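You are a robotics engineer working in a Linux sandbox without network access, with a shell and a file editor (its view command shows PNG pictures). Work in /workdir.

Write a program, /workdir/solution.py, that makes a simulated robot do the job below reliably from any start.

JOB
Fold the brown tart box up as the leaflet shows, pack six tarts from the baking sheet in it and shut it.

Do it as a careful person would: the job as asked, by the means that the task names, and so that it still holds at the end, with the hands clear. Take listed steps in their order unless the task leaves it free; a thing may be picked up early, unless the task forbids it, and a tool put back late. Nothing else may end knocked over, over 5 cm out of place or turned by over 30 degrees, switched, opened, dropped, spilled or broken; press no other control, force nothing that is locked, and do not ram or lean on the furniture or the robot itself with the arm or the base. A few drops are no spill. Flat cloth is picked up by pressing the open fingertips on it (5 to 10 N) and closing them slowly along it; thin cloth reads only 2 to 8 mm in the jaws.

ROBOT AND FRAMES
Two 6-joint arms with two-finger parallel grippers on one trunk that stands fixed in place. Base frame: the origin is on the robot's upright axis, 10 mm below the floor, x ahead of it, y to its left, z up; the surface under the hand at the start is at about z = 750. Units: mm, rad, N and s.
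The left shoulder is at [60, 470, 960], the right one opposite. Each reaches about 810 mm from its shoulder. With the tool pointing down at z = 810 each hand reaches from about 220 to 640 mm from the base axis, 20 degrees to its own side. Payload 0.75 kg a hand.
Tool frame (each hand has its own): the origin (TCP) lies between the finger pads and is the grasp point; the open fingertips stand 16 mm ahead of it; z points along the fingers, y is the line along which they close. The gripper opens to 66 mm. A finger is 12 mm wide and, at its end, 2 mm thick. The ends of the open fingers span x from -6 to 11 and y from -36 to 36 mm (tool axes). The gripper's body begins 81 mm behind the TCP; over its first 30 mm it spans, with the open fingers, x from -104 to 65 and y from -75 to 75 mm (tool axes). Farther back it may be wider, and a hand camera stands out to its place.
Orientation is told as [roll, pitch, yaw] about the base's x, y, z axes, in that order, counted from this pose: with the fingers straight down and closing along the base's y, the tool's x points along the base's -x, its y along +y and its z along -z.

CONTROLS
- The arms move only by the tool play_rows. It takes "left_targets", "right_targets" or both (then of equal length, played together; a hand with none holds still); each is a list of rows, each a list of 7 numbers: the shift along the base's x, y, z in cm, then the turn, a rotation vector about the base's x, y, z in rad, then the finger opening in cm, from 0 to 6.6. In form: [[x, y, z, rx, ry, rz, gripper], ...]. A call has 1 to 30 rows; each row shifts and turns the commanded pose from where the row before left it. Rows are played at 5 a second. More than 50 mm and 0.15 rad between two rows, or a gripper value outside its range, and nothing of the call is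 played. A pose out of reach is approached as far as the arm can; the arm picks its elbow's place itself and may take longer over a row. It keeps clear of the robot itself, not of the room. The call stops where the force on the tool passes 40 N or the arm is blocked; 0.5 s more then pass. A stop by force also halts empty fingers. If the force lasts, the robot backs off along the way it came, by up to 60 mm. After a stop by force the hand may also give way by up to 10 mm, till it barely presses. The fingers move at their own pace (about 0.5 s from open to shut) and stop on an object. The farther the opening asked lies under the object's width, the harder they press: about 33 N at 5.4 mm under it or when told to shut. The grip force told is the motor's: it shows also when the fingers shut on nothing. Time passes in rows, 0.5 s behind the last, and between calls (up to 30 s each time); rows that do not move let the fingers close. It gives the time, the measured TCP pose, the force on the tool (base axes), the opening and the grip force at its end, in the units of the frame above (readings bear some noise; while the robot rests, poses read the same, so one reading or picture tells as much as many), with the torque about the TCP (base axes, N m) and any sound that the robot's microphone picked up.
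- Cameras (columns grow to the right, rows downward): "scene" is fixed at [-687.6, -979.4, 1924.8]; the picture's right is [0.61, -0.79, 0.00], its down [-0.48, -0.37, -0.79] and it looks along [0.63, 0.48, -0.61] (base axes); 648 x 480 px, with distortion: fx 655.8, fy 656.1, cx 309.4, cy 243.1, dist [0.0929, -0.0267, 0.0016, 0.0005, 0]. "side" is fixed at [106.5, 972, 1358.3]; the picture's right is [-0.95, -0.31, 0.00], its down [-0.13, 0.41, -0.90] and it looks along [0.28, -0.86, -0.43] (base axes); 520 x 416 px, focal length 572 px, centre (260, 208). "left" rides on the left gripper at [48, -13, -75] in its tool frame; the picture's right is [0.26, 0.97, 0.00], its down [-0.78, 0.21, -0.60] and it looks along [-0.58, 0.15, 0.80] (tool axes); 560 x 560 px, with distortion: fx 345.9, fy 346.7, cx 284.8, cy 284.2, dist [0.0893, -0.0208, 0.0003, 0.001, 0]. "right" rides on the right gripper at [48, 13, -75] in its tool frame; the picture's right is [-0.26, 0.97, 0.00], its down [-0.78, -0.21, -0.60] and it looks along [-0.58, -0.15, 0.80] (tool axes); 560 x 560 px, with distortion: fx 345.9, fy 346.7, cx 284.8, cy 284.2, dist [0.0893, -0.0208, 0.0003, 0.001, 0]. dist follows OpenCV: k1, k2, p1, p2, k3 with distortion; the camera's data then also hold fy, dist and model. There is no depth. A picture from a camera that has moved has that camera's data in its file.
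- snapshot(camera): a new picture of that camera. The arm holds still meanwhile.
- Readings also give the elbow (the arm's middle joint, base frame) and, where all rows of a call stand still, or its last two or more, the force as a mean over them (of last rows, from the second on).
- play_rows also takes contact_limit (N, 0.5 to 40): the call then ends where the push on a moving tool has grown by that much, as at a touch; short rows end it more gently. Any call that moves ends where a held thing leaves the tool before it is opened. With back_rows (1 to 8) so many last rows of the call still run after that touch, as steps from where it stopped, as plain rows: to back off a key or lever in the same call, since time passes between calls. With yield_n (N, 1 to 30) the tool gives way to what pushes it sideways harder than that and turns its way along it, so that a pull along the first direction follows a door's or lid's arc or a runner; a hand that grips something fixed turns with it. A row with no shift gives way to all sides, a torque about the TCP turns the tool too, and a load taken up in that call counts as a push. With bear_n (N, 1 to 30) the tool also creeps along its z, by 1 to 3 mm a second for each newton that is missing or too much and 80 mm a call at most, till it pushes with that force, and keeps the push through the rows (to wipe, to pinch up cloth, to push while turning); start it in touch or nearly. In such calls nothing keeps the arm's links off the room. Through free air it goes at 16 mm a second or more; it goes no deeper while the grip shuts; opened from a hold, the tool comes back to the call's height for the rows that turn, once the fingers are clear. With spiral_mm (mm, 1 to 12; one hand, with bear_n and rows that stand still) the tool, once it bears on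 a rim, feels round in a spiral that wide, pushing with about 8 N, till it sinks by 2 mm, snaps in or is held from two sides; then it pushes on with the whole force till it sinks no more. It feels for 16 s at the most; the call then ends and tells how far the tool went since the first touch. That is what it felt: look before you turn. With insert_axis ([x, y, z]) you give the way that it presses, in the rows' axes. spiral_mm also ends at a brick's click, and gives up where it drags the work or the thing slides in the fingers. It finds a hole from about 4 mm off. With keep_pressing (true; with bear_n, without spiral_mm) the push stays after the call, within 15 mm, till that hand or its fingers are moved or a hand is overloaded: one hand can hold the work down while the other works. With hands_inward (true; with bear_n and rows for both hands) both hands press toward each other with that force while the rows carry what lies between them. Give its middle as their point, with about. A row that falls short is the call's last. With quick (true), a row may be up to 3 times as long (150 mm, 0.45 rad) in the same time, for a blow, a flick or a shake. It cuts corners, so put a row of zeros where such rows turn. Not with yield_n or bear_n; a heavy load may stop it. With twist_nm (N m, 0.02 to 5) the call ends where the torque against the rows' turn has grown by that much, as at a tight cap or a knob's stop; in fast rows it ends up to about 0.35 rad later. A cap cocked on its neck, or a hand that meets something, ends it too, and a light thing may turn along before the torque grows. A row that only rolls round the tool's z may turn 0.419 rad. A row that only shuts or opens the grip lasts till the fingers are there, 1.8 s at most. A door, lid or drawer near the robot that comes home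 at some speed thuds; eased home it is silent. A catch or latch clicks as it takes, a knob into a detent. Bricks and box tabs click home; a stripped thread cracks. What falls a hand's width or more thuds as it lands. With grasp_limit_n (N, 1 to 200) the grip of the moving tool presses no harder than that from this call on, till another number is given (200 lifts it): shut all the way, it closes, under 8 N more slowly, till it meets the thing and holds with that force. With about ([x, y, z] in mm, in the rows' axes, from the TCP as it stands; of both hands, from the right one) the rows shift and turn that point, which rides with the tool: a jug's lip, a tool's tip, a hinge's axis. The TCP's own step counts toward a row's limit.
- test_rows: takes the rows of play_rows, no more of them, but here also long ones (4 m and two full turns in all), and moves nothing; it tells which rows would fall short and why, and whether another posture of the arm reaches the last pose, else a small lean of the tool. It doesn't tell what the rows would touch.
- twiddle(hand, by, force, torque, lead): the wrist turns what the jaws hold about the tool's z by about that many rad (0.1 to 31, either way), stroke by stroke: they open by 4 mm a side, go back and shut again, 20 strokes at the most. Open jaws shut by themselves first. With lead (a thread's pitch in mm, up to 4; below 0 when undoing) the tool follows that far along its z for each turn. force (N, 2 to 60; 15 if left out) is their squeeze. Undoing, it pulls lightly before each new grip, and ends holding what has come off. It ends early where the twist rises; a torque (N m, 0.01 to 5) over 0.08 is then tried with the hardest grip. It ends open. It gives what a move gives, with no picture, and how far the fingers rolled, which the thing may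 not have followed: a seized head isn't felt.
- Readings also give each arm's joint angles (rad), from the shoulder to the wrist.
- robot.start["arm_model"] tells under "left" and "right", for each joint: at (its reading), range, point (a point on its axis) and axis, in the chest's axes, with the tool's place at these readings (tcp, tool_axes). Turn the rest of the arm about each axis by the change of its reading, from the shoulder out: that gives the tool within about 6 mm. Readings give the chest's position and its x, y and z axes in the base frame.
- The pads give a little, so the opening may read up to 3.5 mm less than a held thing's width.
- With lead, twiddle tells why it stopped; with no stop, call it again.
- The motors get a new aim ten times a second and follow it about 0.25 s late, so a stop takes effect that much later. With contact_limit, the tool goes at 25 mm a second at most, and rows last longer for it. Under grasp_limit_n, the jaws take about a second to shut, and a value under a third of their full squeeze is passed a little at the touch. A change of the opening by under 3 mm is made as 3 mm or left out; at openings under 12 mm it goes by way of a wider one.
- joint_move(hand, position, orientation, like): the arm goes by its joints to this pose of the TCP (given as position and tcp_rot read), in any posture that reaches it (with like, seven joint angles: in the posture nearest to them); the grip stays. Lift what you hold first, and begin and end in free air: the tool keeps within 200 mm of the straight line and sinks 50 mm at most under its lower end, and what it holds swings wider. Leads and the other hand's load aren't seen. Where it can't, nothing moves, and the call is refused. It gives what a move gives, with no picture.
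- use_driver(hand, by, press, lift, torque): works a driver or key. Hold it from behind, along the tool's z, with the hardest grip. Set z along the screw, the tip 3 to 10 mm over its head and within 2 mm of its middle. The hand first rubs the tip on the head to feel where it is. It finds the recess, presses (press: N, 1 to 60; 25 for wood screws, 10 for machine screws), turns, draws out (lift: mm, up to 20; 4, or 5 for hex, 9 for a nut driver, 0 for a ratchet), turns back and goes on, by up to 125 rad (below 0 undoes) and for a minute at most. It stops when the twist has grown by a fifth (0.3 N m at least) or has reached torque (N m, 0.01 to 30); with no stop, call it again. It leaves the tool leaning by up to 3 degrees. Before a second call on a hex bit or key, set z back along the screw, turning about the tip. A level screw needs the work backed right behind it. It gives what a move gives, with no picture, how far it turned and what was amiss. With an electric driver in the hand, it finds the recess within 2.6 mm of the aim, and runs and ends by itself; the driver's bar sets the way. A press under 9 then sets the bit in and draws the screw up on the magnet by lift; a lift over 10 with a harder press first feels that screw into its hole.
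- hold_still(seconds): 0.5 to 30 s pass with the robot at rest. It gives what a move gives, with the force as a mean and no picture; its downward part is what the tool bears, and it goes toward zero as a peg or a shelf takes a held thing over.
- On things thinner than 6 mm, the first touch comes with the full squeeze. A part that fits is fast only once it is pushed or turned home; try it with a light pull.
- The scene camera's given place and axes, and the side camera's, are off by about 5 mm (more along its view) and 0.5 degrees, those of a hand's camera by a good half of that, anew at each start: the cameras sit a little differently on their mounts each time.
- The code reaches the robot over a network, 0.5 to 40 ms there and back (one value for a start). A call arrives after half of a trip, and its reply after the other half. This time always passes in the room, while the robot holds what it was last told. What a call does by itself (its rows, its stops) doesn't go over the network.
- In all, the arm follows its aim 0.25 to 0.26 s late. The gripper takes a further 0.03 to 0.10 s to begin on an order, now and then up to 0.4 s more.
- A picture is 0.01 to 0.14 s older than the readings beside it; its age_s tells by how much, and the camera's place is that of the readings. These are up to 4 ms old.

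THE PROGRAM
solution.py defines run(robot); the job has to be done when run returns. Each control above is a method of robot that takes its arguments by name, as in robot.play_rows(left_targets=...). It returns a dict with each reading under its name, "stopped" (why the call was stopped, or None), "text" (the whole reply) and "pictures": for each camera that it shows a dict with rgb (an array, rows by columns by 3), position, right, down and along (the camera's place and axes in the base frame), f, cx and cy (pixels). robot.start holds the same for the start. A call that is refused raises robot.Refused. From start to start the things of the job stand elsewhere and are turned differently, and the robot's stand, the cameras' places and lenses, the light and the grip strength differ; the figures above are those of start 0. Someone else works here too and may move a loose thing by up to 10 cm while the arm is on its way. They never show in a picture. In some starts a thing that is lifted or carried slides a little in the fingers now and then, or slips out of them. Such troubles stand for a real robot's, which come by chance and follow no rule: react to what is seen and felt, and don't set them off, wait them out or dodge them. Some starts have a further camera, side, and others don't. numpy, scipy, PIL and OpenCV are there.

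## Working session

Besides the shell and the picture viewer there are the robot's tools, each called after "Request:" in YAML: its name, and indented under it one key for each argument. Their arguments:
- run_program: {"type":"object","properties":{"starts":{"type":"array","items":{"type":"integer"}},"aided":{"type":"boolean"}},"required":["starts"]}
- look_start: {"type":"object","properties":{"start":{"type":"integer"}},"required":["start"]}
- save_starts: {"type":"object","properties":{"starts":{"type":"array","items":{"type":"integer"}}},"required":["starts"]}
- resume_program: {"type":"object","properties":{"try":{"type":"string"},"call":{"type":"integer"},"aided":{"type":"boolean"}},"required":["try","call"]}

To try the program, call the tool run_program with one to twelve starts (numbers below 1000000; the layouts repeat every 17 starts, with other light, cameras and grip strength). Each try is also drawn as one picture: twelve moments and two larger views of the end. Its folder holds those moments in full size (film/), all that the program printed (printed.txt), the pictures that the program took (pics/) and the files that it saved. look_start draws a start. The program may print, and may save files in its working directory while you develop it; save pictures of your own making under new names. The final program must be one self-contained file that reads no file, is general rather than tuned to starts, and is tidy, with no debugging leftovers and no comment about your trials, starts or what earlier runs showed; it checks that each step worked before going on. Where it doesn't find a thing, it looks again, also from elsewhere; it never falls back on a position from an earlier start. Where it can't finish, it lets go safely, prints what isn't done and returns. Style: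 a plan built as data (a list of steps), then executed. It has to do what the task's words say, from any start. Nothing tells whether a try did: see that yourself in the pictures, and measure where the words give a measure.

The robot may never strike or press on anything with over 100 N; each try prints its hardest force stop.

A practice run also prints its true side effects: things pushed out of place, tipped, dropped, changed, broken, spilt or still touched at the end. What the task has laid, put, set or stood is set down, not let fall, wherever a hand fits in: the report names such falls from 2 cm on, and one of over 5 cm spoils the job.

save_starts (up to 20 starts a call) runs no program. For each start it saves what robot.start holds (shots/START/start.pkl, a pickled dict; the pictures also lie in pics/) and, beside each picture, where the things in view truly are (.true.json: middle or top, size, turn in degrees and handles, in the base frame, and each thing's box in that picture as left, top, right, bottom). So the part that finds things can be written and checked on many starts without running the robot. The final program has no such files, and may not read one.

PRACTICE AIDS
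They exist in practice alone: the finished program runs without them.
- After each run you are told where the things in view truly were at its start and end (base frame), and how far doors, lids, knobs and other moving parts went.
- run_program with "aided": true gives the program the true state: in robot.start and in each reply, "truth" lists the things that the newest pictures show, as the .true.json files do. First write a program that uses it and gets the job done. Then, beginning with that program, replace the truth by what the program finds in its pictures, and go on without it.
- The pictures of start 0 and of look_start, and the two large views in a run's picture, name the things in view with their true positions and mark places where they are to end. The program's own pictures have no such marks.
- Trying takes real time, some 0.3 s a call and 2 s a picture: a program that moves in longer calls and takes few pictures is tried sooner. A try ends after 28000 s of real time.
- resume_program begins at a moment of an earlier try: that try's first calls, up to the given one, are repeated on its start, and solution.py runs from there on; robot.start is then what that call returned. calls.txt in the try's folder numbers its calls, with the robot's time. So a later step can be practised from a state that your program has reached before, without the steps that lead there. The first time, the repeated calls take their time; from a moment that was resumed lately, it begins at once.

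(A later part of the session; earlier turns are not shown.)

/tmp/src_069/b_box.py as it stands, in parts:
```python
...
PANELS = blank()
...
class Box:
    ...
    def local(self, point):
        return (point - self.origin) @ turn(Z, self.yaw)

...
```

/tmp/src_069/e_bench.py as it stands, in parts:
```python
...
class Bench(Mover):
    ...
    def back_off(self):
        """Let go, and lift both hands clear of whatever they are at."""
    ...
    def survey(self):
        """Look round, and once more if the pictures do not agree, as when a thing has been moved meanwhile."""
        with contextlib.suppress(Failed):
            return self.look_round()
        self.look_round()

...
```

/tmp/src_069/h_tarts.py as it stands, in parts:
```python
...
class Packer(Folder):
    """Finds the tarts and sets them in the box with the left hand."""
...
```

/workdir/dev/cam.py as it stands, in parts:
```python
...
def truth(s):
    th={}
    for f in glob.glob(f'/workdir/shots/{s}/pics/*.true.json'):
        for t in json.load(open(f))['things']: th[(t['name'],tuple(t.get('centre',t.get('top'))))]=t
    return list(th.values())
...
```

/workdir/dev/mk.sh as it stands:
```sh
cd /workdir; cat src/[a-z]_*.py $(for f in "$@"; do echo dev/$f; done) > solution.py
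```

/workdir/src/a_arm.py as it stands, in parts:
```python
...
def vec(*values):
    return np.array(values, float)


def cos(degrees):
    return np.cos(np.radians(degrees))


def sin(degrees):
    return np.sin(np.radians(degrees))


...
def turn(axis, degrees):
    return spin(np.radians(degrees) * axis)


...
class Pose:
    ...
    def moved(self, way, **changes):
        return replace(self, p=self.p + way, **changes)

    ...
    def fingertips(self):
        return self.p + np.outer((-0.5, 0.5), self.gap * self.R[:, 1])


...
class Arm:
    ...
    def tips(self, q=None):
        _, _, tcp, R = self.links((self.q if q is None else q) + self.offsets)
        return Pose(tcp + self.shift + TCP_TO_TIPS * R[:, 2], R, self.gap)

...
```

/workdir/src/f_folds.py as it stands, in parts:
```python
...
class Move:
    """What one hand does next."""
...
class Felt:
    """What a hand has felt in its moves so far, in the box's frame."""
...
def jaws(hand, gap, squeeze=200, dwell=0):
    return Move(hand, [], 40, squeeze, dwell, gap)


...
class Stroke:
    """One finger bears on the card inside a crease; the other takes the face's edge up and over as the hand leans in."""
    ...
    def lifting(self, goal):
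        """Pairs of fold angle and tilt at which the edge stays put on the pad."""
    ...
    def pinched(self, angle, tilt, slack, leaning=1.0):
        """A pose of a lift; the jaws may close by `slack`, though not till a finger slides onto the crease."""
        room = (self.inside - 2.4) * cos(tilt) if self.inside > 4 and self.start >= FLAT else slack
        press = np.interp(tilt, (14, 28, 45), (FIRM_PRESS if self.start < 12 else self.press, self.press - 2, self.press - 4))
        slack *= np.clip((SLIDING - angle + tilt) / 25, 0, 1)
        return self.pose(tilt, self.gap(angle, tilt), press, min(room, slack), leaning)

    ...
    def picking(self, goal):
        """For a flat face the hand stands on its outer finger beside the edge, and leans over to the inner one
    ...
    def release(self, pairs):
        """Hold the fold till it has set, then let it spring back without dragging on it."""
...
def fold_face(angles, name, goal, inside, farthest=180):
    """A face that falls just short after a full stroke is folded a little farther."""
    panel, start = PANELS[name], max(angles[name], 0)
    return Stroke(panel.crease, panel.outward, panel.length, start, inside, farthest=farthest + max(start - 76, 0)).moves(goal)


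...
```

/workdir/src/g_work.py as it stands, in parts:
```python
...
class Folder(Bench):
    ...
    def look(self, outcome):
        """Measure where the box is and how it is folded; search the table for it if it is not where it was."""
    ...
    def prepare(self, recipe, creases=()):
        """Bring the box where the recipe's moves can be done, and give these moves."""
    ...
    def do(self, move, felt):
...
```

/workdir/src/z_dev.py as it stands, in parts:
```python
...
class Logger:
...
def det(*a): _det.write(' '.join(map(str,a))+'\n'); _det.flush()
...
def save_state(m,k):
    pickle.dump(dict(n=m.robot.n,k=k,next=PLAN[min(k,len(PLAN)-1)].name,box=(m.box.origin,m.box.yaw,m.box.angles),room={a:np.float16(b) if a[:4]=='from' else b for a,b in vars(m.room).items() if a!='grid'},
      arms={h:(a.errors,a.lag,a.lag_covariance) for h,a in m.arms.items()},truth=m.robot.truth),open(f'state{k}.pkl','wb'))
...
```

```bash
cd /workdir; sed -n 120,185p /tmp/src_069/f_folds.py
```

```text
            if across + along * sin(TOE_IN) < 2:
                break
            pairs.append((angle, tilt))
        return pairs

    def descent(self, overhang=0.0):
        gap = self.inside + self.outside
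        down = self.pose(START_TILT, gap, leaning=0)
        wide = down.moved((self.under + overhang - (66 - gap) / 2 * (self.start > 45)) * heading(self.outward),
                          gap=66 if self.start > 45 else gap)
        return [Move("right", [wide.up(max(75, self.height + 45))], glance={}),
                Move("right", [wide.up(max(7, self.height / 2))], 10),
                Move("right", [down.up(2), down, replace(down, force=-6 * Z)], 3)]

    def pinched(self, angle, tilt, slack, leaning=1.0):
        """A pose of a lift; the jaws may close by `slack`, though not till a finger slides onto the crease."""
        room = (self.inside - 2.4) * cos(tilt) if self.inside > 4 else slack
        press = np.interp(tilt, (14, 28, MOST_TILT), (FIRM_PRESS if self.start < 12 else PRESS, PRESS - 2, PRESS - 4))
        return self.pose(tilt, self.gap(angle, tilt), press, min(room, slack * np.clip((SLIDING - angle + tilt) / 25, 0, 1)), leaning)

    def pinching(self, pairs):
        """A face that lies low is pinched edgewise, lightly, so that it comes up with the leaning hand."""
        slack, squeeze = (9, 9) if self.start < 12 else (6, 7)
        self.inside, self.crease = self.inside - 2, self.crease - heading(self.outward)
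        gap = self.gap(self.start, START_TILT)
        leaning = [self.pinched(self.start, tilt, slack, share) for tilt, share in LEANING_OVER]
        return [Move("right", [self.pose(START_TILT, gap, 6, leaning=0)] * 2 + [self.pose(START_TILT, gap, PRESS, leaning=0.3)], 4, 9),
                Move("right", leaning + [self.pinched(*pair, slack) for pair in pairs[1:]], 15, squeeze)]

    def picking(self):
        """A flat face is first nudged along the table by the outer finger, which so comes to lie against its edge.
        The jaws then close bit by bit while the hand's weight shifts to the inner finger."""
        self.inside = min(self.most_inside, 65.5 - self.length)
        gap, out = self.inside + self.length, heading(self.outward)
        edge = by_finger(self.crease + self.length * out + 0.5 * Z, tool((self.outward + 90) % 180, -6, self.outward), gap, -out)
        before, after = edge.moved(11 * out), edge.moved(-6 * out)
        self.crease = self.crease - 5.5 * out
        pairs = self.lifting()
        shifting = [self.pinched(self.start, tilt, slack, share)
                    for tilt, slack, share in ((-4.6, 0, 0.3), (-4.4, 3.1, 0.4), (-3.5, 6.2, 0.6), (-2.6, 9.3, 0.8), (-1.7, 12.4, 1))]
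        return [Move("right", [before.up(75)], glance={}), Move("right", [before.up(6)], 10), Move("right", [before, after], 2),
                *[Move("right", [after.up(height)], 1, when=lambda felt: felt.miss @ out > 4.5) for height in (1.5, 3)],
                Move("right", shifting[:1], 4, 13), Move("right", [pose for pose in shifting[1:] for _ in range(3)], 15, 13),
                Move("right", [self.pinched(*pair, 12.4) for pair in [(self.start, 0), *pairs[1:]]], 15, 13), *self.release(pairs)]

    def pushing(self, pairs):
        return [Move("right", [self.pose(START_TILT, self.inside + self.outside, PRESS)], 4), *self.stages(pairs)]

    def stages(self, pairs):
        """Push the face over in short moves; near the end, only for as long as it gives."""
        return [Move("right", self.following(pairs[first:first + 2]), 6,
                     when=(lambda felt: felt.miss[2] < 4) if pairs[first][0] > 150 else None) for first in range(0, len(pairs), 2)]

    def release(self, pairs):
        """Hold the fold till it has set, then let it spring back without dragging on it."""
        last, tilt = pairs[-1]
        back = [self.pose(tilt, min(66, self.gap(last, tilt) + wider), 7) for wider in (0, 12)]
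        if last > 145:
            back = self.following([pair for pair in pairs[::-1] if 110 < pair[0] < last - 12][::2], 8)
        tilt = max(tilt, 30)
        return [Move("right", [], 1, dwell=SETTING_TIME), Move("right", back, 4),
                Move("right", [self.pose(tilt / 2, 66, 4), self.pose(0.4 * tilt, 66).up(10), self.pose(0, 66).up(75)], 11)]

    def moves(self, goal, overhang=0.0):
        if self.start < 7 and overhang < 2:
            return self.picking()
```

```bash
cd /workdir; for r in runs/075*; do echo $r; grep '^~' $r/det.txt | head -40; done | head -90
```

```text
runs/075_start31
~ far side 11 0 8 
~a0.0 t-2.1 h0.3 g58.1 10 F5,25 
~a4.5 t1.7 h0.8 g58.1 9 F10,23 
~a6.9 t3.8 h0.9 g58.1 8 F10,24 
~a8.3 t5.0 h0.9 g57.8 9 F10,24 
~a9.7 t6.2 h0.7 g57.8 10 F12,22 
~a10.6 t7.1 h0.9 g57.8 9 F11,25 
~a11.4 t8.1 h1.1 g57.4 9 F11,25 
~a0.0 t9.0 h10.1 g44.1 0 F7,29
~ near side 11 0 12.5 
~a0.5 t-1.4 h0.2 g65.4 10 F4,24 
~a4.0 t1.1 h0.1 g65.4 9 F5,26 
~a6.1 t2.9 h0.4 g65.0 9 F7,24 
~a7.5 t4.0 h0.1 g65.0 10 F7,23 
~a8.1 t4.5 h-0.2 g65.0 9 F7,28 
~a9.5 t5.6 h0.4 g65.0 9 F8,24 
~a10.2 t6.2 h0.3 g65.0 9 F7,25 
~a0.0 t7.2 h9.0 g52.1 0 F7,24
~ flap 11 14 12 
~a0.1 t-1.7 h0.9 g59.7 9 F3,23 
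~a4.5 t1.4 h0.9 g59.3 10 F8,21 
~a7.2 t3.3 h1.1 g59.3 9 F9,24 
~a8.7 t4.3 h1.0 g59.3 9 F10,22 
~a10.2 t5.4 h1.2 g59.3 8 F10,22 
~a12.0 t6.7 h1.1 g58.9 10 F9,26 
~a12.8 t7.5 h1.4 g58.9 9 F8,26 
~a0.1 t8.3 h9.7 g44.5 0 F-1,18
~!! there is no room for the hands
```

```bash
cd /workdir; cat dev/sum.py | head -40; for r in 069 071; do python3 dev/sum.py $r 1 2 | sed 's/ OFF([^)]*)//g; s/mv([^)]*)/mv/g' | cut -c1-150; done
```

```text
"""sum.py [NNN] [from [to]]: one line per step"""
import sys,glob,re,os
n=sys.argv[1] if len(sys.argv)>1 and sys.argv[1]!='-' else sorted(os.listdir('/workdir/runs'))[-1][:3]
lo=int(sys.argv[2]) if len(sys.argv)>2 else 0; hi=int(sys.argv[3]) if len(sys.argv)>3 else 99
for d in sorted(glob.glob(f'/workdir/runs/{n}*')):
    print('==',d[14:]); out=[]; k=-1
    for l in open(d+'/dbg.txt'):
        l=re.sub(r' +',' ',l.strip())
        if m:=re.match(r'-- (\d+) .* #(\d+) t=(\d+)',l):
            k=int(m[1])
            if lo<=k<=hi: out.append(f'\n{k}#{m[2]}:')
            continue
        if not lo<=k<=hi and not l.startswith(('end','FAILED')): continue
        if m:=re.match(r'#(\d+) look \[(.*?)\] (-?\d+) (\d+)/(\d+) ?(?:off \[ ?(\S+) (\S+) ?\] (\S+))?(.*)',l):
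            s=m[9].strip(); s=re.sub(r'(\w+)=(-?\d+)\((-?\d+)\)',lambda x:f'{x[1]}={x[3]}' if abs(int(x[2])-int(x[3]))<4 else x[0],s)
            if k>14: s=re.sub(r' ?c[23]=\S+','',s).strip()
            if m[6] and (max(abs(float(m[6])),abs(float(m[7])))>7.5 or abs(float(m[8]))>1.5): s+=f' OFF({m[6]},{m[7]},{m[8]})'
            if int(m[4])<.65*int(m[5]): s+=f' {m[4]}/{m[5]}'
            out.append(s+';')
        elif l.startswith('glance'):
            m=re.search(r'(\d+)/(\d+)',l)
            if int(m[1])<.3*int(m[2])-3: out.append('gl'+m[0])
        elif m:=re.match(r'place (\S+) -> (\S+) \[ ?(\S+) (\S+) ?\] (\S+) (\w+)',l): out.append(f'mv({m[1]}>{m[2]} {float(m[3]):.0f},{float(m[4]):.0f},{m[5]})' if m[6]=='True' else f'stay({m[1]})')
        elif 'TEXT' in l:
            m=re.search(r'(\d+(?:\.\d)?) N',l); c=l.split()[0]
            if 'left the tool' in l: continue
            out.append(f'{c}!{m[1]}N' if m and 'stop' in l else f'{c} '+l.split('TEXT')[1].strip()[:40])
        elif m:=re.match(r'#\d+ tarts (\d+)',l): out.append('T'+m[1])
        elif l.startswith(('grips','held','set [','loose')): continue
        elif l.startswith('!! tart'): out.append('TART:'+l[18:50])
        elif l.startswith('!!'): out.append('BACK' if 'force' in l else 'BACK'+l[20:45])
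        else: out.append(l)
    print(' '.join(out).strip())
== 069_start17
1#89: FS=4; FS=23; FS=49; mv FS=49; FS=86; 
2#181: mv NS=0; NS=0; #221!40N BACK NS=0; NS=0; NS=2; NS=24; mv NS=24; NS=51; NS=91; FAILED the fold does not hold end #998 t=1971 real 2051 cpu 82
== 069_start18
1#91: FS=6; #123!40N BACK FS=16; FS=34; mv FS=34; FS=76; #201!47N BACK FS=86; 
2#209: mv NS=0; NS=4; NS=24; mv NS=24; NS=52; NS=92 NBE=6(-39); FAILED the box is not to be seen end #783 t=1540 real 1493 cpu 115
== 069_start19
1#87: FS=0; FS=4; FS=24; FS=55; FS=91 FBE=2(-38); 
2#179: mv NS=0; stay(-3) #202!40N BACK NS=-0; mv NS=4(-0); stay(5) #233!40N BACK NS=4(-0); stay(6) #248!40N BACK NS=4(-0); stay(6) #264!40N BACK NS=-0
== 069_start20
1#89: mv FS=0; FS=6; FS=25; FS=52; FS=89 FBE=2(-30); 
2#178: mv NS=4(0); #201!41N BACK NS=4(-0); #216!40N BACK NS=-0; #232!40N BACK NS=-0; #248!40N BACK FFE=-20(-30) NS=-0; FFE=-20(-30) NS=26(22); mv NS=2
== 069_start21
1#88: FS=0; FS=2; FS=21; FS=44; FS=83 FW=23(0); 
2#185: mv NS=0; mv NS=0; stay(3) NS=0; mv NS=0; NS=0; mv NS=0; mv NS=0; NS=0; mv NS=0; mv NS=0; stay(5) NS=0; mv NS=0; NS=0; mv NS=0; NS=0; mv NS=0; N
== 069_start22
1#91: mv FS=0; FS=0; FS=0; FS=2; FS=17; mv FS=17; FS=38; #220!41N BACK FS=83; 
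2#228: mv NS=0; NS=0; NS=0; NS=0; mv NS=0; NS=0; NS=0; NS=0; mv NS=0; NS=0; NS=0; NS=0; NS=0; NS=0; NS=0; NS=0; NS=0; NS=4(0); NS=0; NS=0; FAILED the 
== 069_start23
1#89: FS=0; mv FS=0; FS=0; FS=0; mv FS=0; FS=3; #203!40N BACK FS=13; mv FS=13; FS=35; FS=83; 
2#266: mv NS=0; mv NS=0; stay(6) NS=0; mv NS=0; NS=0; mv NS=0; NS=0; mv NS=0; NS=11; mv NS=11; NS=26; NS=49; mv NS=49; #477!44N BACK NS=81; mv NS=81 N
== 069_start24
1#88: mv FS=0; FS=0; FS=0; FS=0; FS=1; FS=12; mv FS=12; #209!41N BACK FS=34; FS=83; 
2#239: mv NS=0; NS=0; mv NS=0; NS=2; mv NS=2; NS=24; mv NS=24; NS=50; NS=80; mv NS=80; NS=96 NBE=3(-44); FAILED the box is not to be seen end #548 t=1
== 069_start25
1#91: mv FS=0; FS=4; FS=21; mv FS=21; FS=43; FS=83; 
2#196: mv NS=0; NS=0; NS=4; NS=27; NS=55; NS=86; FAILED the fold does not hold end #938 t=1847 real 1935 cpu 78
== 069_start26
1#89: mv FS=0; FS=2; FS=10; FS=28; mv FS=28; FS=56; FS=87 FBE=2(-18); 
2#211: mv FBE=7(-18) NS=0; #234!40N BACK FBE=6(-18) NS=0; #249!40N BACK FBE=7(-18) NS=-0; #264!40N BACK FBE=6(-18) NS=-0; #279!40N BACK FBE=6(-18) NS=
== 069_start27
1#88: mv FS=0; FS=0; FS=0; mv FS=0; FS=0; FS=0; mv FS=0; FS=6; FS=24; mv FS=24; FS=48; FS=84; 
2#297: mv NS=0; NS=3; #339!41N BACK NS=3; NS=24; NS=51; mv NS=50; NS=82; NS=90 NFE=4(-25); FAILED the fold does not hold end #1242 t=2528 real 2498 cp
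== 069_start28
1#91: FS=3; FS=14; FS=35; FS=80; FS=94; 
2#192: mv NS=-0; #214!41N BACK NS=-0; #229!40N BACK NS=-0; #245!40N BACK NS=-0; #260!40N BACK NS=-0; FFE=-27(-36) NS=24; mv NS=24; NS=48; NS=86; end #
== 071_start19
1#87: FS=0; FS=2; FS=10; FS=35; FS=80; FS=89 FBE=1(-24); 
2#219: mv NS=0; NS=5(0); mv NS=5(0); NS=5(0); NS=0; mv NS=0; mv NS=5(0); NS=7(2); NS=26(22); #400!40N BACK NS=35; mv NS=35; #427!41N BACK NS=35; NS=81
== 071_start21
1#88: FS=0; FS=4(0); FS=0; FS=0; FS=0; FS=0; FS=0; FS=0; FS=0; FS=0; FS=0; FS=0; FS=0; FS=0; FS=0; FS=0; FS=0; FAILED the fold does not hold end #513 
== 071_start22
1#90: mv FS=0; FS=0; FS=3; FS=22; FS=55(50); FS=81; FS=89; 
2#238: mv NS=0; NS=0; NS=4; NS=29; NS=56; mv NS=55 NW=7(0); NS=85; end #1458 t=2762 real 2319 cpu 196
== 071_start23
1#89: FS=0; FS=0; FS=6; FS=23; mv FS=23; FS=53; FS=82; 
2#243: mv NS=0; mv NS=0; NS=0; NS=0; NS=0; NS=0; NS=0; mv NS=0; NS=0; NS=0; NS=0; NS=0; NS=0; mv NS=0; NS=0; NS=24; NS=44; NS=84; FAILED the fold does
== 071_start24
1#88: mv FS=0; FS=0; FS=1; FS=2; FS=11; FS=34; FS=83; 
2#236: mv NS=0; NS=0; NS=0; NS=0; NS=0; NS=0; NS=0; NS=0; NS=0; NS=0; NS=0; NS=0; NS=1; NS=0; NS=1; NS=1; mv NS=1; NS=1; NS=2; FAILED the fold does no
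== 071_start25
1#91: mv FS=0; FS=0; FS=13; FS=35; FS=79; FS=87; 
2#217: mv NS=0; NS=26; NS=51; #290!45N BACK NS=86; FAILED the box is not to be seen end #703 t=1387 real 1221 cpu 164
== 071_start27
1#88: mv FS=0; FS=2; FS=9; FS=30; mv FS=30; FS=73; FS=86; 
2#230: mv NS=0; NS=5; NS=24; NS=51; mv NS=50; NS=82; end #1433 t=2629 real 2239 cpu 122
== 071_start29

== 071_start30
1#91: mv FS=0; FS=7; FS=25; FS=25; FS=51; FS=51; FS=83; 
2#226: mv NS=0; NS=0; NS=24; NS=53; mv NS=52; NS=86; FAILED not all six tarts are seen in the box end #1736 t=3062 real 2640 cpu 248
== 071_start31
1#91: FS=0; FS=0; FS=0; FS=0; FS=0; FS=0; FS=0; FS=0; FS=0; FS=0; FS=0; FS=0; FS=0; FS=0; FS=0; FS=1; mv FS=1; FS=0; FAILED the fold does not hold end
== 071_start32
1#90: FS=0; FS=0; mv FS=0; FS=0; FS=0; FS=0; FS=0; FS=0; FS=0; FS=2; FS=0; FS=2; FS=10; FS=32; FS=79; 
2#429: mv NS=0; NS=1; NS=26; NS=50; mv NS=49; #541!40N BACK NS=79; mv NS=78; NS=89; FAILED the box is not to be seen end #991 t=1808 real 1530 cpu 129
== 071_start33
1#90: FS=0; FS=15; mv FS=15; FS=38; FS=82; 
2#195: NS=2; NS=30; NS=81; NS=91; FAILED not all six tarts are seen in the box end #1712 t=2869 real 2366 cpu 138
```

```bash
cd /workdir; for r in runs/07[234]*; do echo $r; grep '^~' $r/det.txt | cut -c1-260 | head -7; done | head -60
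```

```text
runs/072_start21
runs/072_start29
runs/073_start24
runs/073_start31
runs/074_start24
runs/074_start31
runs/074_start32
```

```bash
cd /workdir; for r in runs/074_start31 runs/074_start32 runs/073_start31; do echo $r; grep -v '^   #' $r/det.txt | grep -v 'glance\|place' | cut -c1-330 | head -24; done
```

```text
runs/074_start31
survey [277.8 -84.4 742.3] -14.0 [13, 12] [3.2 3.2 3.5 3.8]
runs/074_start32
survey [347.  -69.9 733.6] -17.6 [13, 12] [4.6 4.9 5.1 5.8]
runs/073_start31
survey [277.8 -84.3 742.1] -13.9 [12, 12] [3.2 3.3 3.6 3.7]
far side 1 | x-7 z0.6 g58.9/45.3 9 a0 | x-11 z31.3 g42.6/45.3 0 a0
#116 look [274. -82.] -15 259/264 off [1. 3.] -0 FS=1(0)
  !! back off: Stopped('the hand is held up')
#129 look [383. -71.] -16 300/300 off [1. 2.] 1
#142 look [394. -84.] -16 354/359 off [1. 1.] -0
near side 1 | x-11 z1.0 g60.8/45.3 8 a0 | x-11 z4.8 g60.4/45.3 10 a4 | x-11 z10.2 g46.0/45.3 0 a0 | x-11 z17.0 g45.6/45.3 0 a0 | x-11 z23.9 g45.2/45.3 0 a0 | x-11 z30.6 g44.8/45.3 0 a0
#171 look [395. -84.] -16 431/448 off [2. 3.] -0 NS=1(0)
far wing 0 | x-10 z0.0 g53.2/46.3 9 a0 | x-10 z1.9 g53.2/46.3 9 a3 | x-10 z4.4 g52.8/46.2 9 a6 | x-10 z7.9 g52.8/46.0 9 a11 | x-10 z12.2 g52.4/45.6 9 a16 | x-10 z16.5 g52.1/45.1 9 a22 | x-11 z19.8 g51.7/44.4 9 a27 | x-11 z19.5 g41.4/43.6 0 a8 | x-11 z22.7 g41.4/42.8 0 a8 | x-11 z25.5 g41.0/41.8 0 a8 | x-12 z28.2 g41.0/40.7 0 a8 
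#205 look [396. -85.] -16 411/416 off [2. 1.] 1 FW=4(8)
#220 look [ 388. -387.] -28 52/287 off [  3. -35.] 2
#236 look [ 406. -353.] -30 280/285 off [2. 3.] -0
#250 look [ 409. -425.] -29 295/295 off [2. 2.] -0
#263 look [ 411. -439.] -29 367/370 off [2. 3.] 0
flap 1 | x-11 z0.7 g53.6/39.3 9 a0 | x-14 z28.8 g38.8/39.3 0 a1
#290 look [ 411. -437.] -29 347/380 off [3. 2.] -0 flap=1(1)
#303 look [ 421. -447.] -29 370/377 off [2. 3.] -0
#316 look [ 432. -460.] -29 368/381 off [2. 4.] 0
#329 look [ 444. -472.] -29 358/383 off [2. 4.] 0
!! there is no room for the hands
#335 look [ 444. -472.] -29 357/380 off [2. 4.] 0
```

```bash
cd /workdir; ls runs/074_start31; for r in runs/074_start31 runs/074_start32 runs/074_start24; do echo $r; grep '~' $r/det.txt | cut -c1-420 | head -8; done; cat dev/e16.py | head -30
```

```text
calls.txt
dbg.txt
det.txt
film
film.png
log.pkl
pics
printed.txt
solution.py
state1.pkl
runs/074_start31
runs/074_start32
runs/074_start24

def run(robot):
    L=Logger(robot); m=Packer(L); m.survey(); save_state(m,1); a=m.right; name='far side'
    m.show=lambda *x:None
    for tag,const,speed,sq,inside,shift,press in (('A',0,15,11,None,0,24),('B const',1,15,11,None,0,24),('C const slow',1,2,11,None,0,24),('D slow',0,2,11,None,0,24),('E const in12',1,15,11,12,0,24),
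            ('F const sq18',1,15,18,None,0,24),('G const shift4',1,15,11,None,4,24),('H const full',1,15,200,None,0,24),('I in12',0,15,11,12,0,24),('J const p18',1,15,11,None,0,18),('K const sq7',1,15,7,None,0,24)):
        try:
            P=PANELS[name]; S=Stroke(P.crease,P.outward,P.length,0,57); mv=S.picking(174)[:-4]
            d=(inside-S.inside) if inside else 0; S.inside+=d
            mv=[replace(x,poses=[p.moved(-d*S.out) for p in x.poses]) for x in mv]; g=S.inside+S.length-9
            mv[-1]=jaws('right',g,sq,0.5)
            felt=Felt(np.zeros(3)); seen={None:True}
            for x in mv:
                if x.when not in seen: seen[x.when]=x.when(felt)
                if seen[x.when]: m.do(x,felt)
            def st():
                t=m.box.local(a.tips().fingertips())-felt.offset*Z; t=t[np.argsort(t[:,0])]
                return f"| x{t[0,0]-106.4:.1f} z{t[0,2]:.1f},{t[1,2]:.1f} Fz{a.force[2]:.0f} g{a.gap:.1f} {a.grip:.0f} a{L.truth[name]['now']:.1f}"
            o=[tag,st()]
            for group in (((3,-0.3),(6,2.3)),((9,4.9),(12,7.5))):
                ps=[S.pose(t,S.gap(an,t),press,9).moved(felt.offset-shift*S.out) for an,t in group]
                if const: ps=[replace(p,gap=g) for p in ps]
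                m.glide(a,*map(m.box.place,ps),speed=speed,grasp_limit_n=sq); o.append(st())
            det(*o)
            m.glide(a,*[m.box.place(p) for p in (S.pose(4,66,7),S.pose(0,66,4),S.pose(0,66).up(10),S.pose(0,66).up(75))],speed=10,grasp_limit_n=sq)
        except (Stopped,Failed) as e: det('!!',e); m.back_off(); m.look({})
```

```bash
cd /workdir; for r in runs/072_start21 runs/072_start29; do echo $r; grep -v '^   #' $r/det.txt | grep -v 'glance\|place' | cut -c1-200 | head -13; done; for r in runs/074_start31; do echo $r; tail -n 5 $r/printed.txt | cut -c1-200; done;  grep -v '^   #' runs/073_start24/det.txt | grep '|' | cut -c1-400
```

```text
runs/072_start21
survey [ 341.3 -240.6  736.6] -24.5 [13, 10] [3.6 3.8 5.1 5.9]
A | x-4.6 z2.7,0.6 Fz27 g55.8 8 a0.3 | x-4.5 z2.8,4.9 Fz24 g55.8 8 a5.1 | x-4.6 z3.1,9.8 Fz25 g55.4 8 a10.5
B const | x-7.8 z2.3,0.7 Fz28 g59.0 8 a0.2 | x-7.8 z2.6,5.1 Fz22 g58.7 9 a4.9 | x-7.8 z2.6,9.7 Fz22 g58.3 8 a10.3
C const slow | x-9.1 z2.3,0.3 Fz24 g60.1 9 a-0.0 | x-8.6 z2.5,4.9 Fz21 g59.8 9 a5.1 | x-8.7 z2.7,9.8 Fz25 g59.8 9 a10.5
D slow | x-6.3 z2.6,0.5 Fz27 g58.0 9 a0.3 | x-6.4 z2.7,5.1 Fz26 g57.6 8 a5.4 | x-6.5 z2.9,10.0 Fz20 g57.2 9 a10.7
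E const in12 | x-10.6 z2.5,1.0 Fz28 g61.9 9 a0.2 | x-10.8 z2.5,5.0 Fz24 g61.9 9 a4.7 | x-10.9 z2.8,10.0 Fz22 g61.6 9 a10.1
F const sq18 | x-7.2 z2.4,0.8 Fz27 g58.7 16 a0.2 | x-7.1 z2.6,4.7 Fz24 g58.3 16 a4.5 | x-7.2 z2.5,9.5 Fz21 g58.3 16 a10.2
G const shift4 | x-7.7 z2.2,0.4 Fz29 g59.4 8 a0.2 | x-8.5 z2.5,5.3 Fz21 g59.0 8 a5.4 | x-9.7 z2.5,9.5 Fz23 g58.7 8 a10.2
H const full | x-2.9 z2.9,0.4 Fz23 g55.4 15 a0.1 | x-2.4 z3.1,5.1 Fz22 g55.1 14 a5.2 | x-2.3 z2.9,9.5 Fz25 g54.7 13 a10.5
I in12 | x-10.8 z2.6,0.8 Fz26 g61.9 8 a0.1 | x-10.5 z2.8,5.3 Fz24 g61.6 9 a5.0 | x-10.7 z3.0,10.5 Fz24 g61.6 9 a10.7
J const p18 | x-7.7 z2.2,0.6 Fz24 g59.0 9 a0.3 | x-7.9 z2.3,4.8 Fz15 g59.0 9 a5.0 | x-7.8 z2.3,9.5 Fz17 g58.7 8 a10.3
K const sq7 | x-6.5 z2.8,1.3 Fz24 g58.0 8 a0.0 | x-6.6 z2.8,4.8 Fz22 g57.6 7 a4.1 | x-6.4 z3.0,9.8 Fz23 g57.6 7 a9.5
runs/072_start29
survey [406.9 -91.2 746.2] -14.1 [12, 12] [4.4 5.4 5.7 6.4]
A | x-9.7 z2.5,0.3 Fz26 g61.3 10 a0.0 | x-9.6 z2.9,5.1 Fz22 g61.0 9 a5.0 | x-11.0 z2.8,9.1 Fz21 g60.5 10 a9.6
runs/074_start31
    ~~~~~~~~~^^^^^^^^^^^^^^^^^
  File "solution.py", line 1855, in _show
    n=s.number; t=a.tips(); R=turn(Z,s.box.yaw)
      ^^^^^^^^
AttributeError: 'Packer' object has no attribute 'number'
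far side 1 | x-7 z0.1 g58.5/45.3 9 a0 | x-9 z33.2 g44.5/45.3 0 a0
near side 1 | x-6 z0.8 g57.1/45.3 10 a0 | x-6 z5.2 g56.8/45.3 12 a5 | x-6 z14.7 g56.4/45.3 10 a16 | x-6 z24.2 g55.4/45.3 11 a27 | x-5 z32.8 g53.4/45.3 9 a39 | x-1 z38.7 g49.3/45.3 8 a47
flap 1 | x-13 z0.8 g55.8/39.3 9 a0 | x-14 z28.9 g38.8/39.3 0 a0
near wing 1 | x-10 z0.9 g53.7/39.6 10 a0 | x-10 z2.0 g53.7/39.6 10 a2 | x-11 z4.3 g53.4/39.6 12 a5 | x-11 z8.1 g53.4/39.6 11 a10 | x-11 z12.1 g53.0/39.6 10 a15 | x-11 z12.2 g38.4/39.6 0 a0 | x-11 z14.8 g37.4/39.6 0 a0 | x-11 z17.6 g37.1/39.6 0 a0 | x-11 z20.2 g37.1/39.6 0 a0 | x-11 z22.5 g36.4/39.6 0 a0 | x-11 z25.0 g36.0/39.6 0 a0 | x-11 z27.3 g35.4/39.6 0 a0
```

```bash
cd /workdir; tail -n 28 runs/073_start24/solution.py | cut -c1-260; ls -d runs/075*; for r in runs/075*; do [ $r != runs/075_start31 ] && { echo $r; grep '^~' $r/det.txt | tr '\n' ' ' | cut -c1-1500; }; done
```

```text
    dbg(f'#{s.robot.n} tarts',len(tarts)); det('   in',*[s.box.local(t)[:2].round() for t in tarts],'|',*[f'{x*100:.0f}' for x in SCORES],'| true',o)
Packer.report_tarts=_rt
WORKER=Packer

def run(robot):
    L=Logger(robot); m=Packer(L); m.survey(); save_state(m,1); a=m.right
    m.show=lambda *x:None
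    for name,const,chunk in (('far side',1,99),('near side',1,2),('far wing',0,1),('flap',1,99),('near wing',1,1)):
        try:
            m.prepare(lambda an:fold_face(an,name,174,57))
            P=PANELS[name]; S=Stroke(P.crease,P.outward,P.length,0,57); mv=S.picking(174); lift=mv[-4]; rel=mv[-3:]; mv=mv[:-4]
            g=lift.poses[-1].gap
            if const: mv[-1]=jaws('right',g,11,0.5)
            felt=Felt(np.zeros(3)); seen={None:True}
            for x in mv:
                if x.when not in seen: seen[x.when]=x.when(felt)
                if seen[x.when]: m.do(x,felt)
            def st():
                t=m.box.local(a.tips().fingertips())-felt.offset*Z-vec(*P.crease,0); t=t[np.argsort(t@S.out)]
                return f"| x{t[0]@S.out:.0f} z{t[1,2]:.1f} g{a.gap:.1f}/{a.goal.gap:.1f} {a.grip:.0f} a{L.truth[name]['now']:.0f}"
            o=[name,const,st()]
            ps=[replace(p,gap=g) if const else p for p in lift.poses]
            for k in range(0,len(ps),chunk):
                m.do(replace(lift,poses=ps[k:k+chunk]),felt); o.append(st())
            det(*o)
            for x in rel: m.do(x,felt)
            m.look({name:20})
        except (Stopped,Failed,Unreachable) as e: det('!!',e); m.back_off(); m.look({})
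runs/075_start31
```

```bash
cd /workdir; cat > dev/e18.py <<'EOF'

def run(robot):
    L=Logger(robot); m=Packer(L); m.survey(); save_state(m,1); a=m.right; m.number=0
    for name,sq,inside,step in (('far side',16,10,3),('far wing',22,16,3),('near side',22,10,3),('near wing',16,16,3)):
        try:
            m.prepare(lambda an:fold_face(an,name,174,57))
            P=PANELS[name]; S=Stroke(P.crease,P.outward,P.length,0,57,steepest=37,press=25)
            mv=S.picking(174); mv=mv[:-4]; d=inside-S.inside; S.inside=inside
            mv=[replace(x,poses=[p.moved(-d*S.out) for p in x.poses]) for x in mv]
            pairs=np.array(S.lifting(174)); g=S.inside+S.length-14
            mv[-1]=jaws('right',g,sq,0.5)
            felt=Felt(np.zeros(3)); seen={None:True}
            for x in mv:
                if x.when not in seen: seen[x.when]=x.when(felt)
                if seen[x.when]: m.do(x,felt)
            def st():
                t=m.box.local(a.tips().fingertips())-felt.offset*Z-vec(*P.crease,0); t=t[np.argsort(t@S.out)]; an=L.truth[name]['now']
                F=a.force@turn(Z,m.box.yaw); tilt=np.degrees(np.arcsin((t[1,2]-t[0,2])/a.gap))
                return f"|a{an:.0f} h{(t[1,2]-1.5-P.length*sin(an))/cos(an)+1.5:.1f} g{a.gap:.1f} {a.grip:.0f} F{F[2]:.0f}"
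            o=['~',name,sq,inside,st()]
            for an in np.r_[9,12,15,np.arange(21,46,6)]:
                m.do(Move('right',[replace(S.pinched(an,np.interp(an,*pairs.T),9),gap=g)],15,sq),felt); o.append(st())
                if a.grip<2: break
            det(*o)
            for x in S.release([(an,np.interp(an,*pairs.T))]): m.do(x,felt)
            m.look({name:20})
        except (Stopped,Failed,Unreachable) as e: det('~!!',e); m.back_off(); m.look({})
EOF
sh dev/mk.sh e18.py
```

```text
(no output)
```

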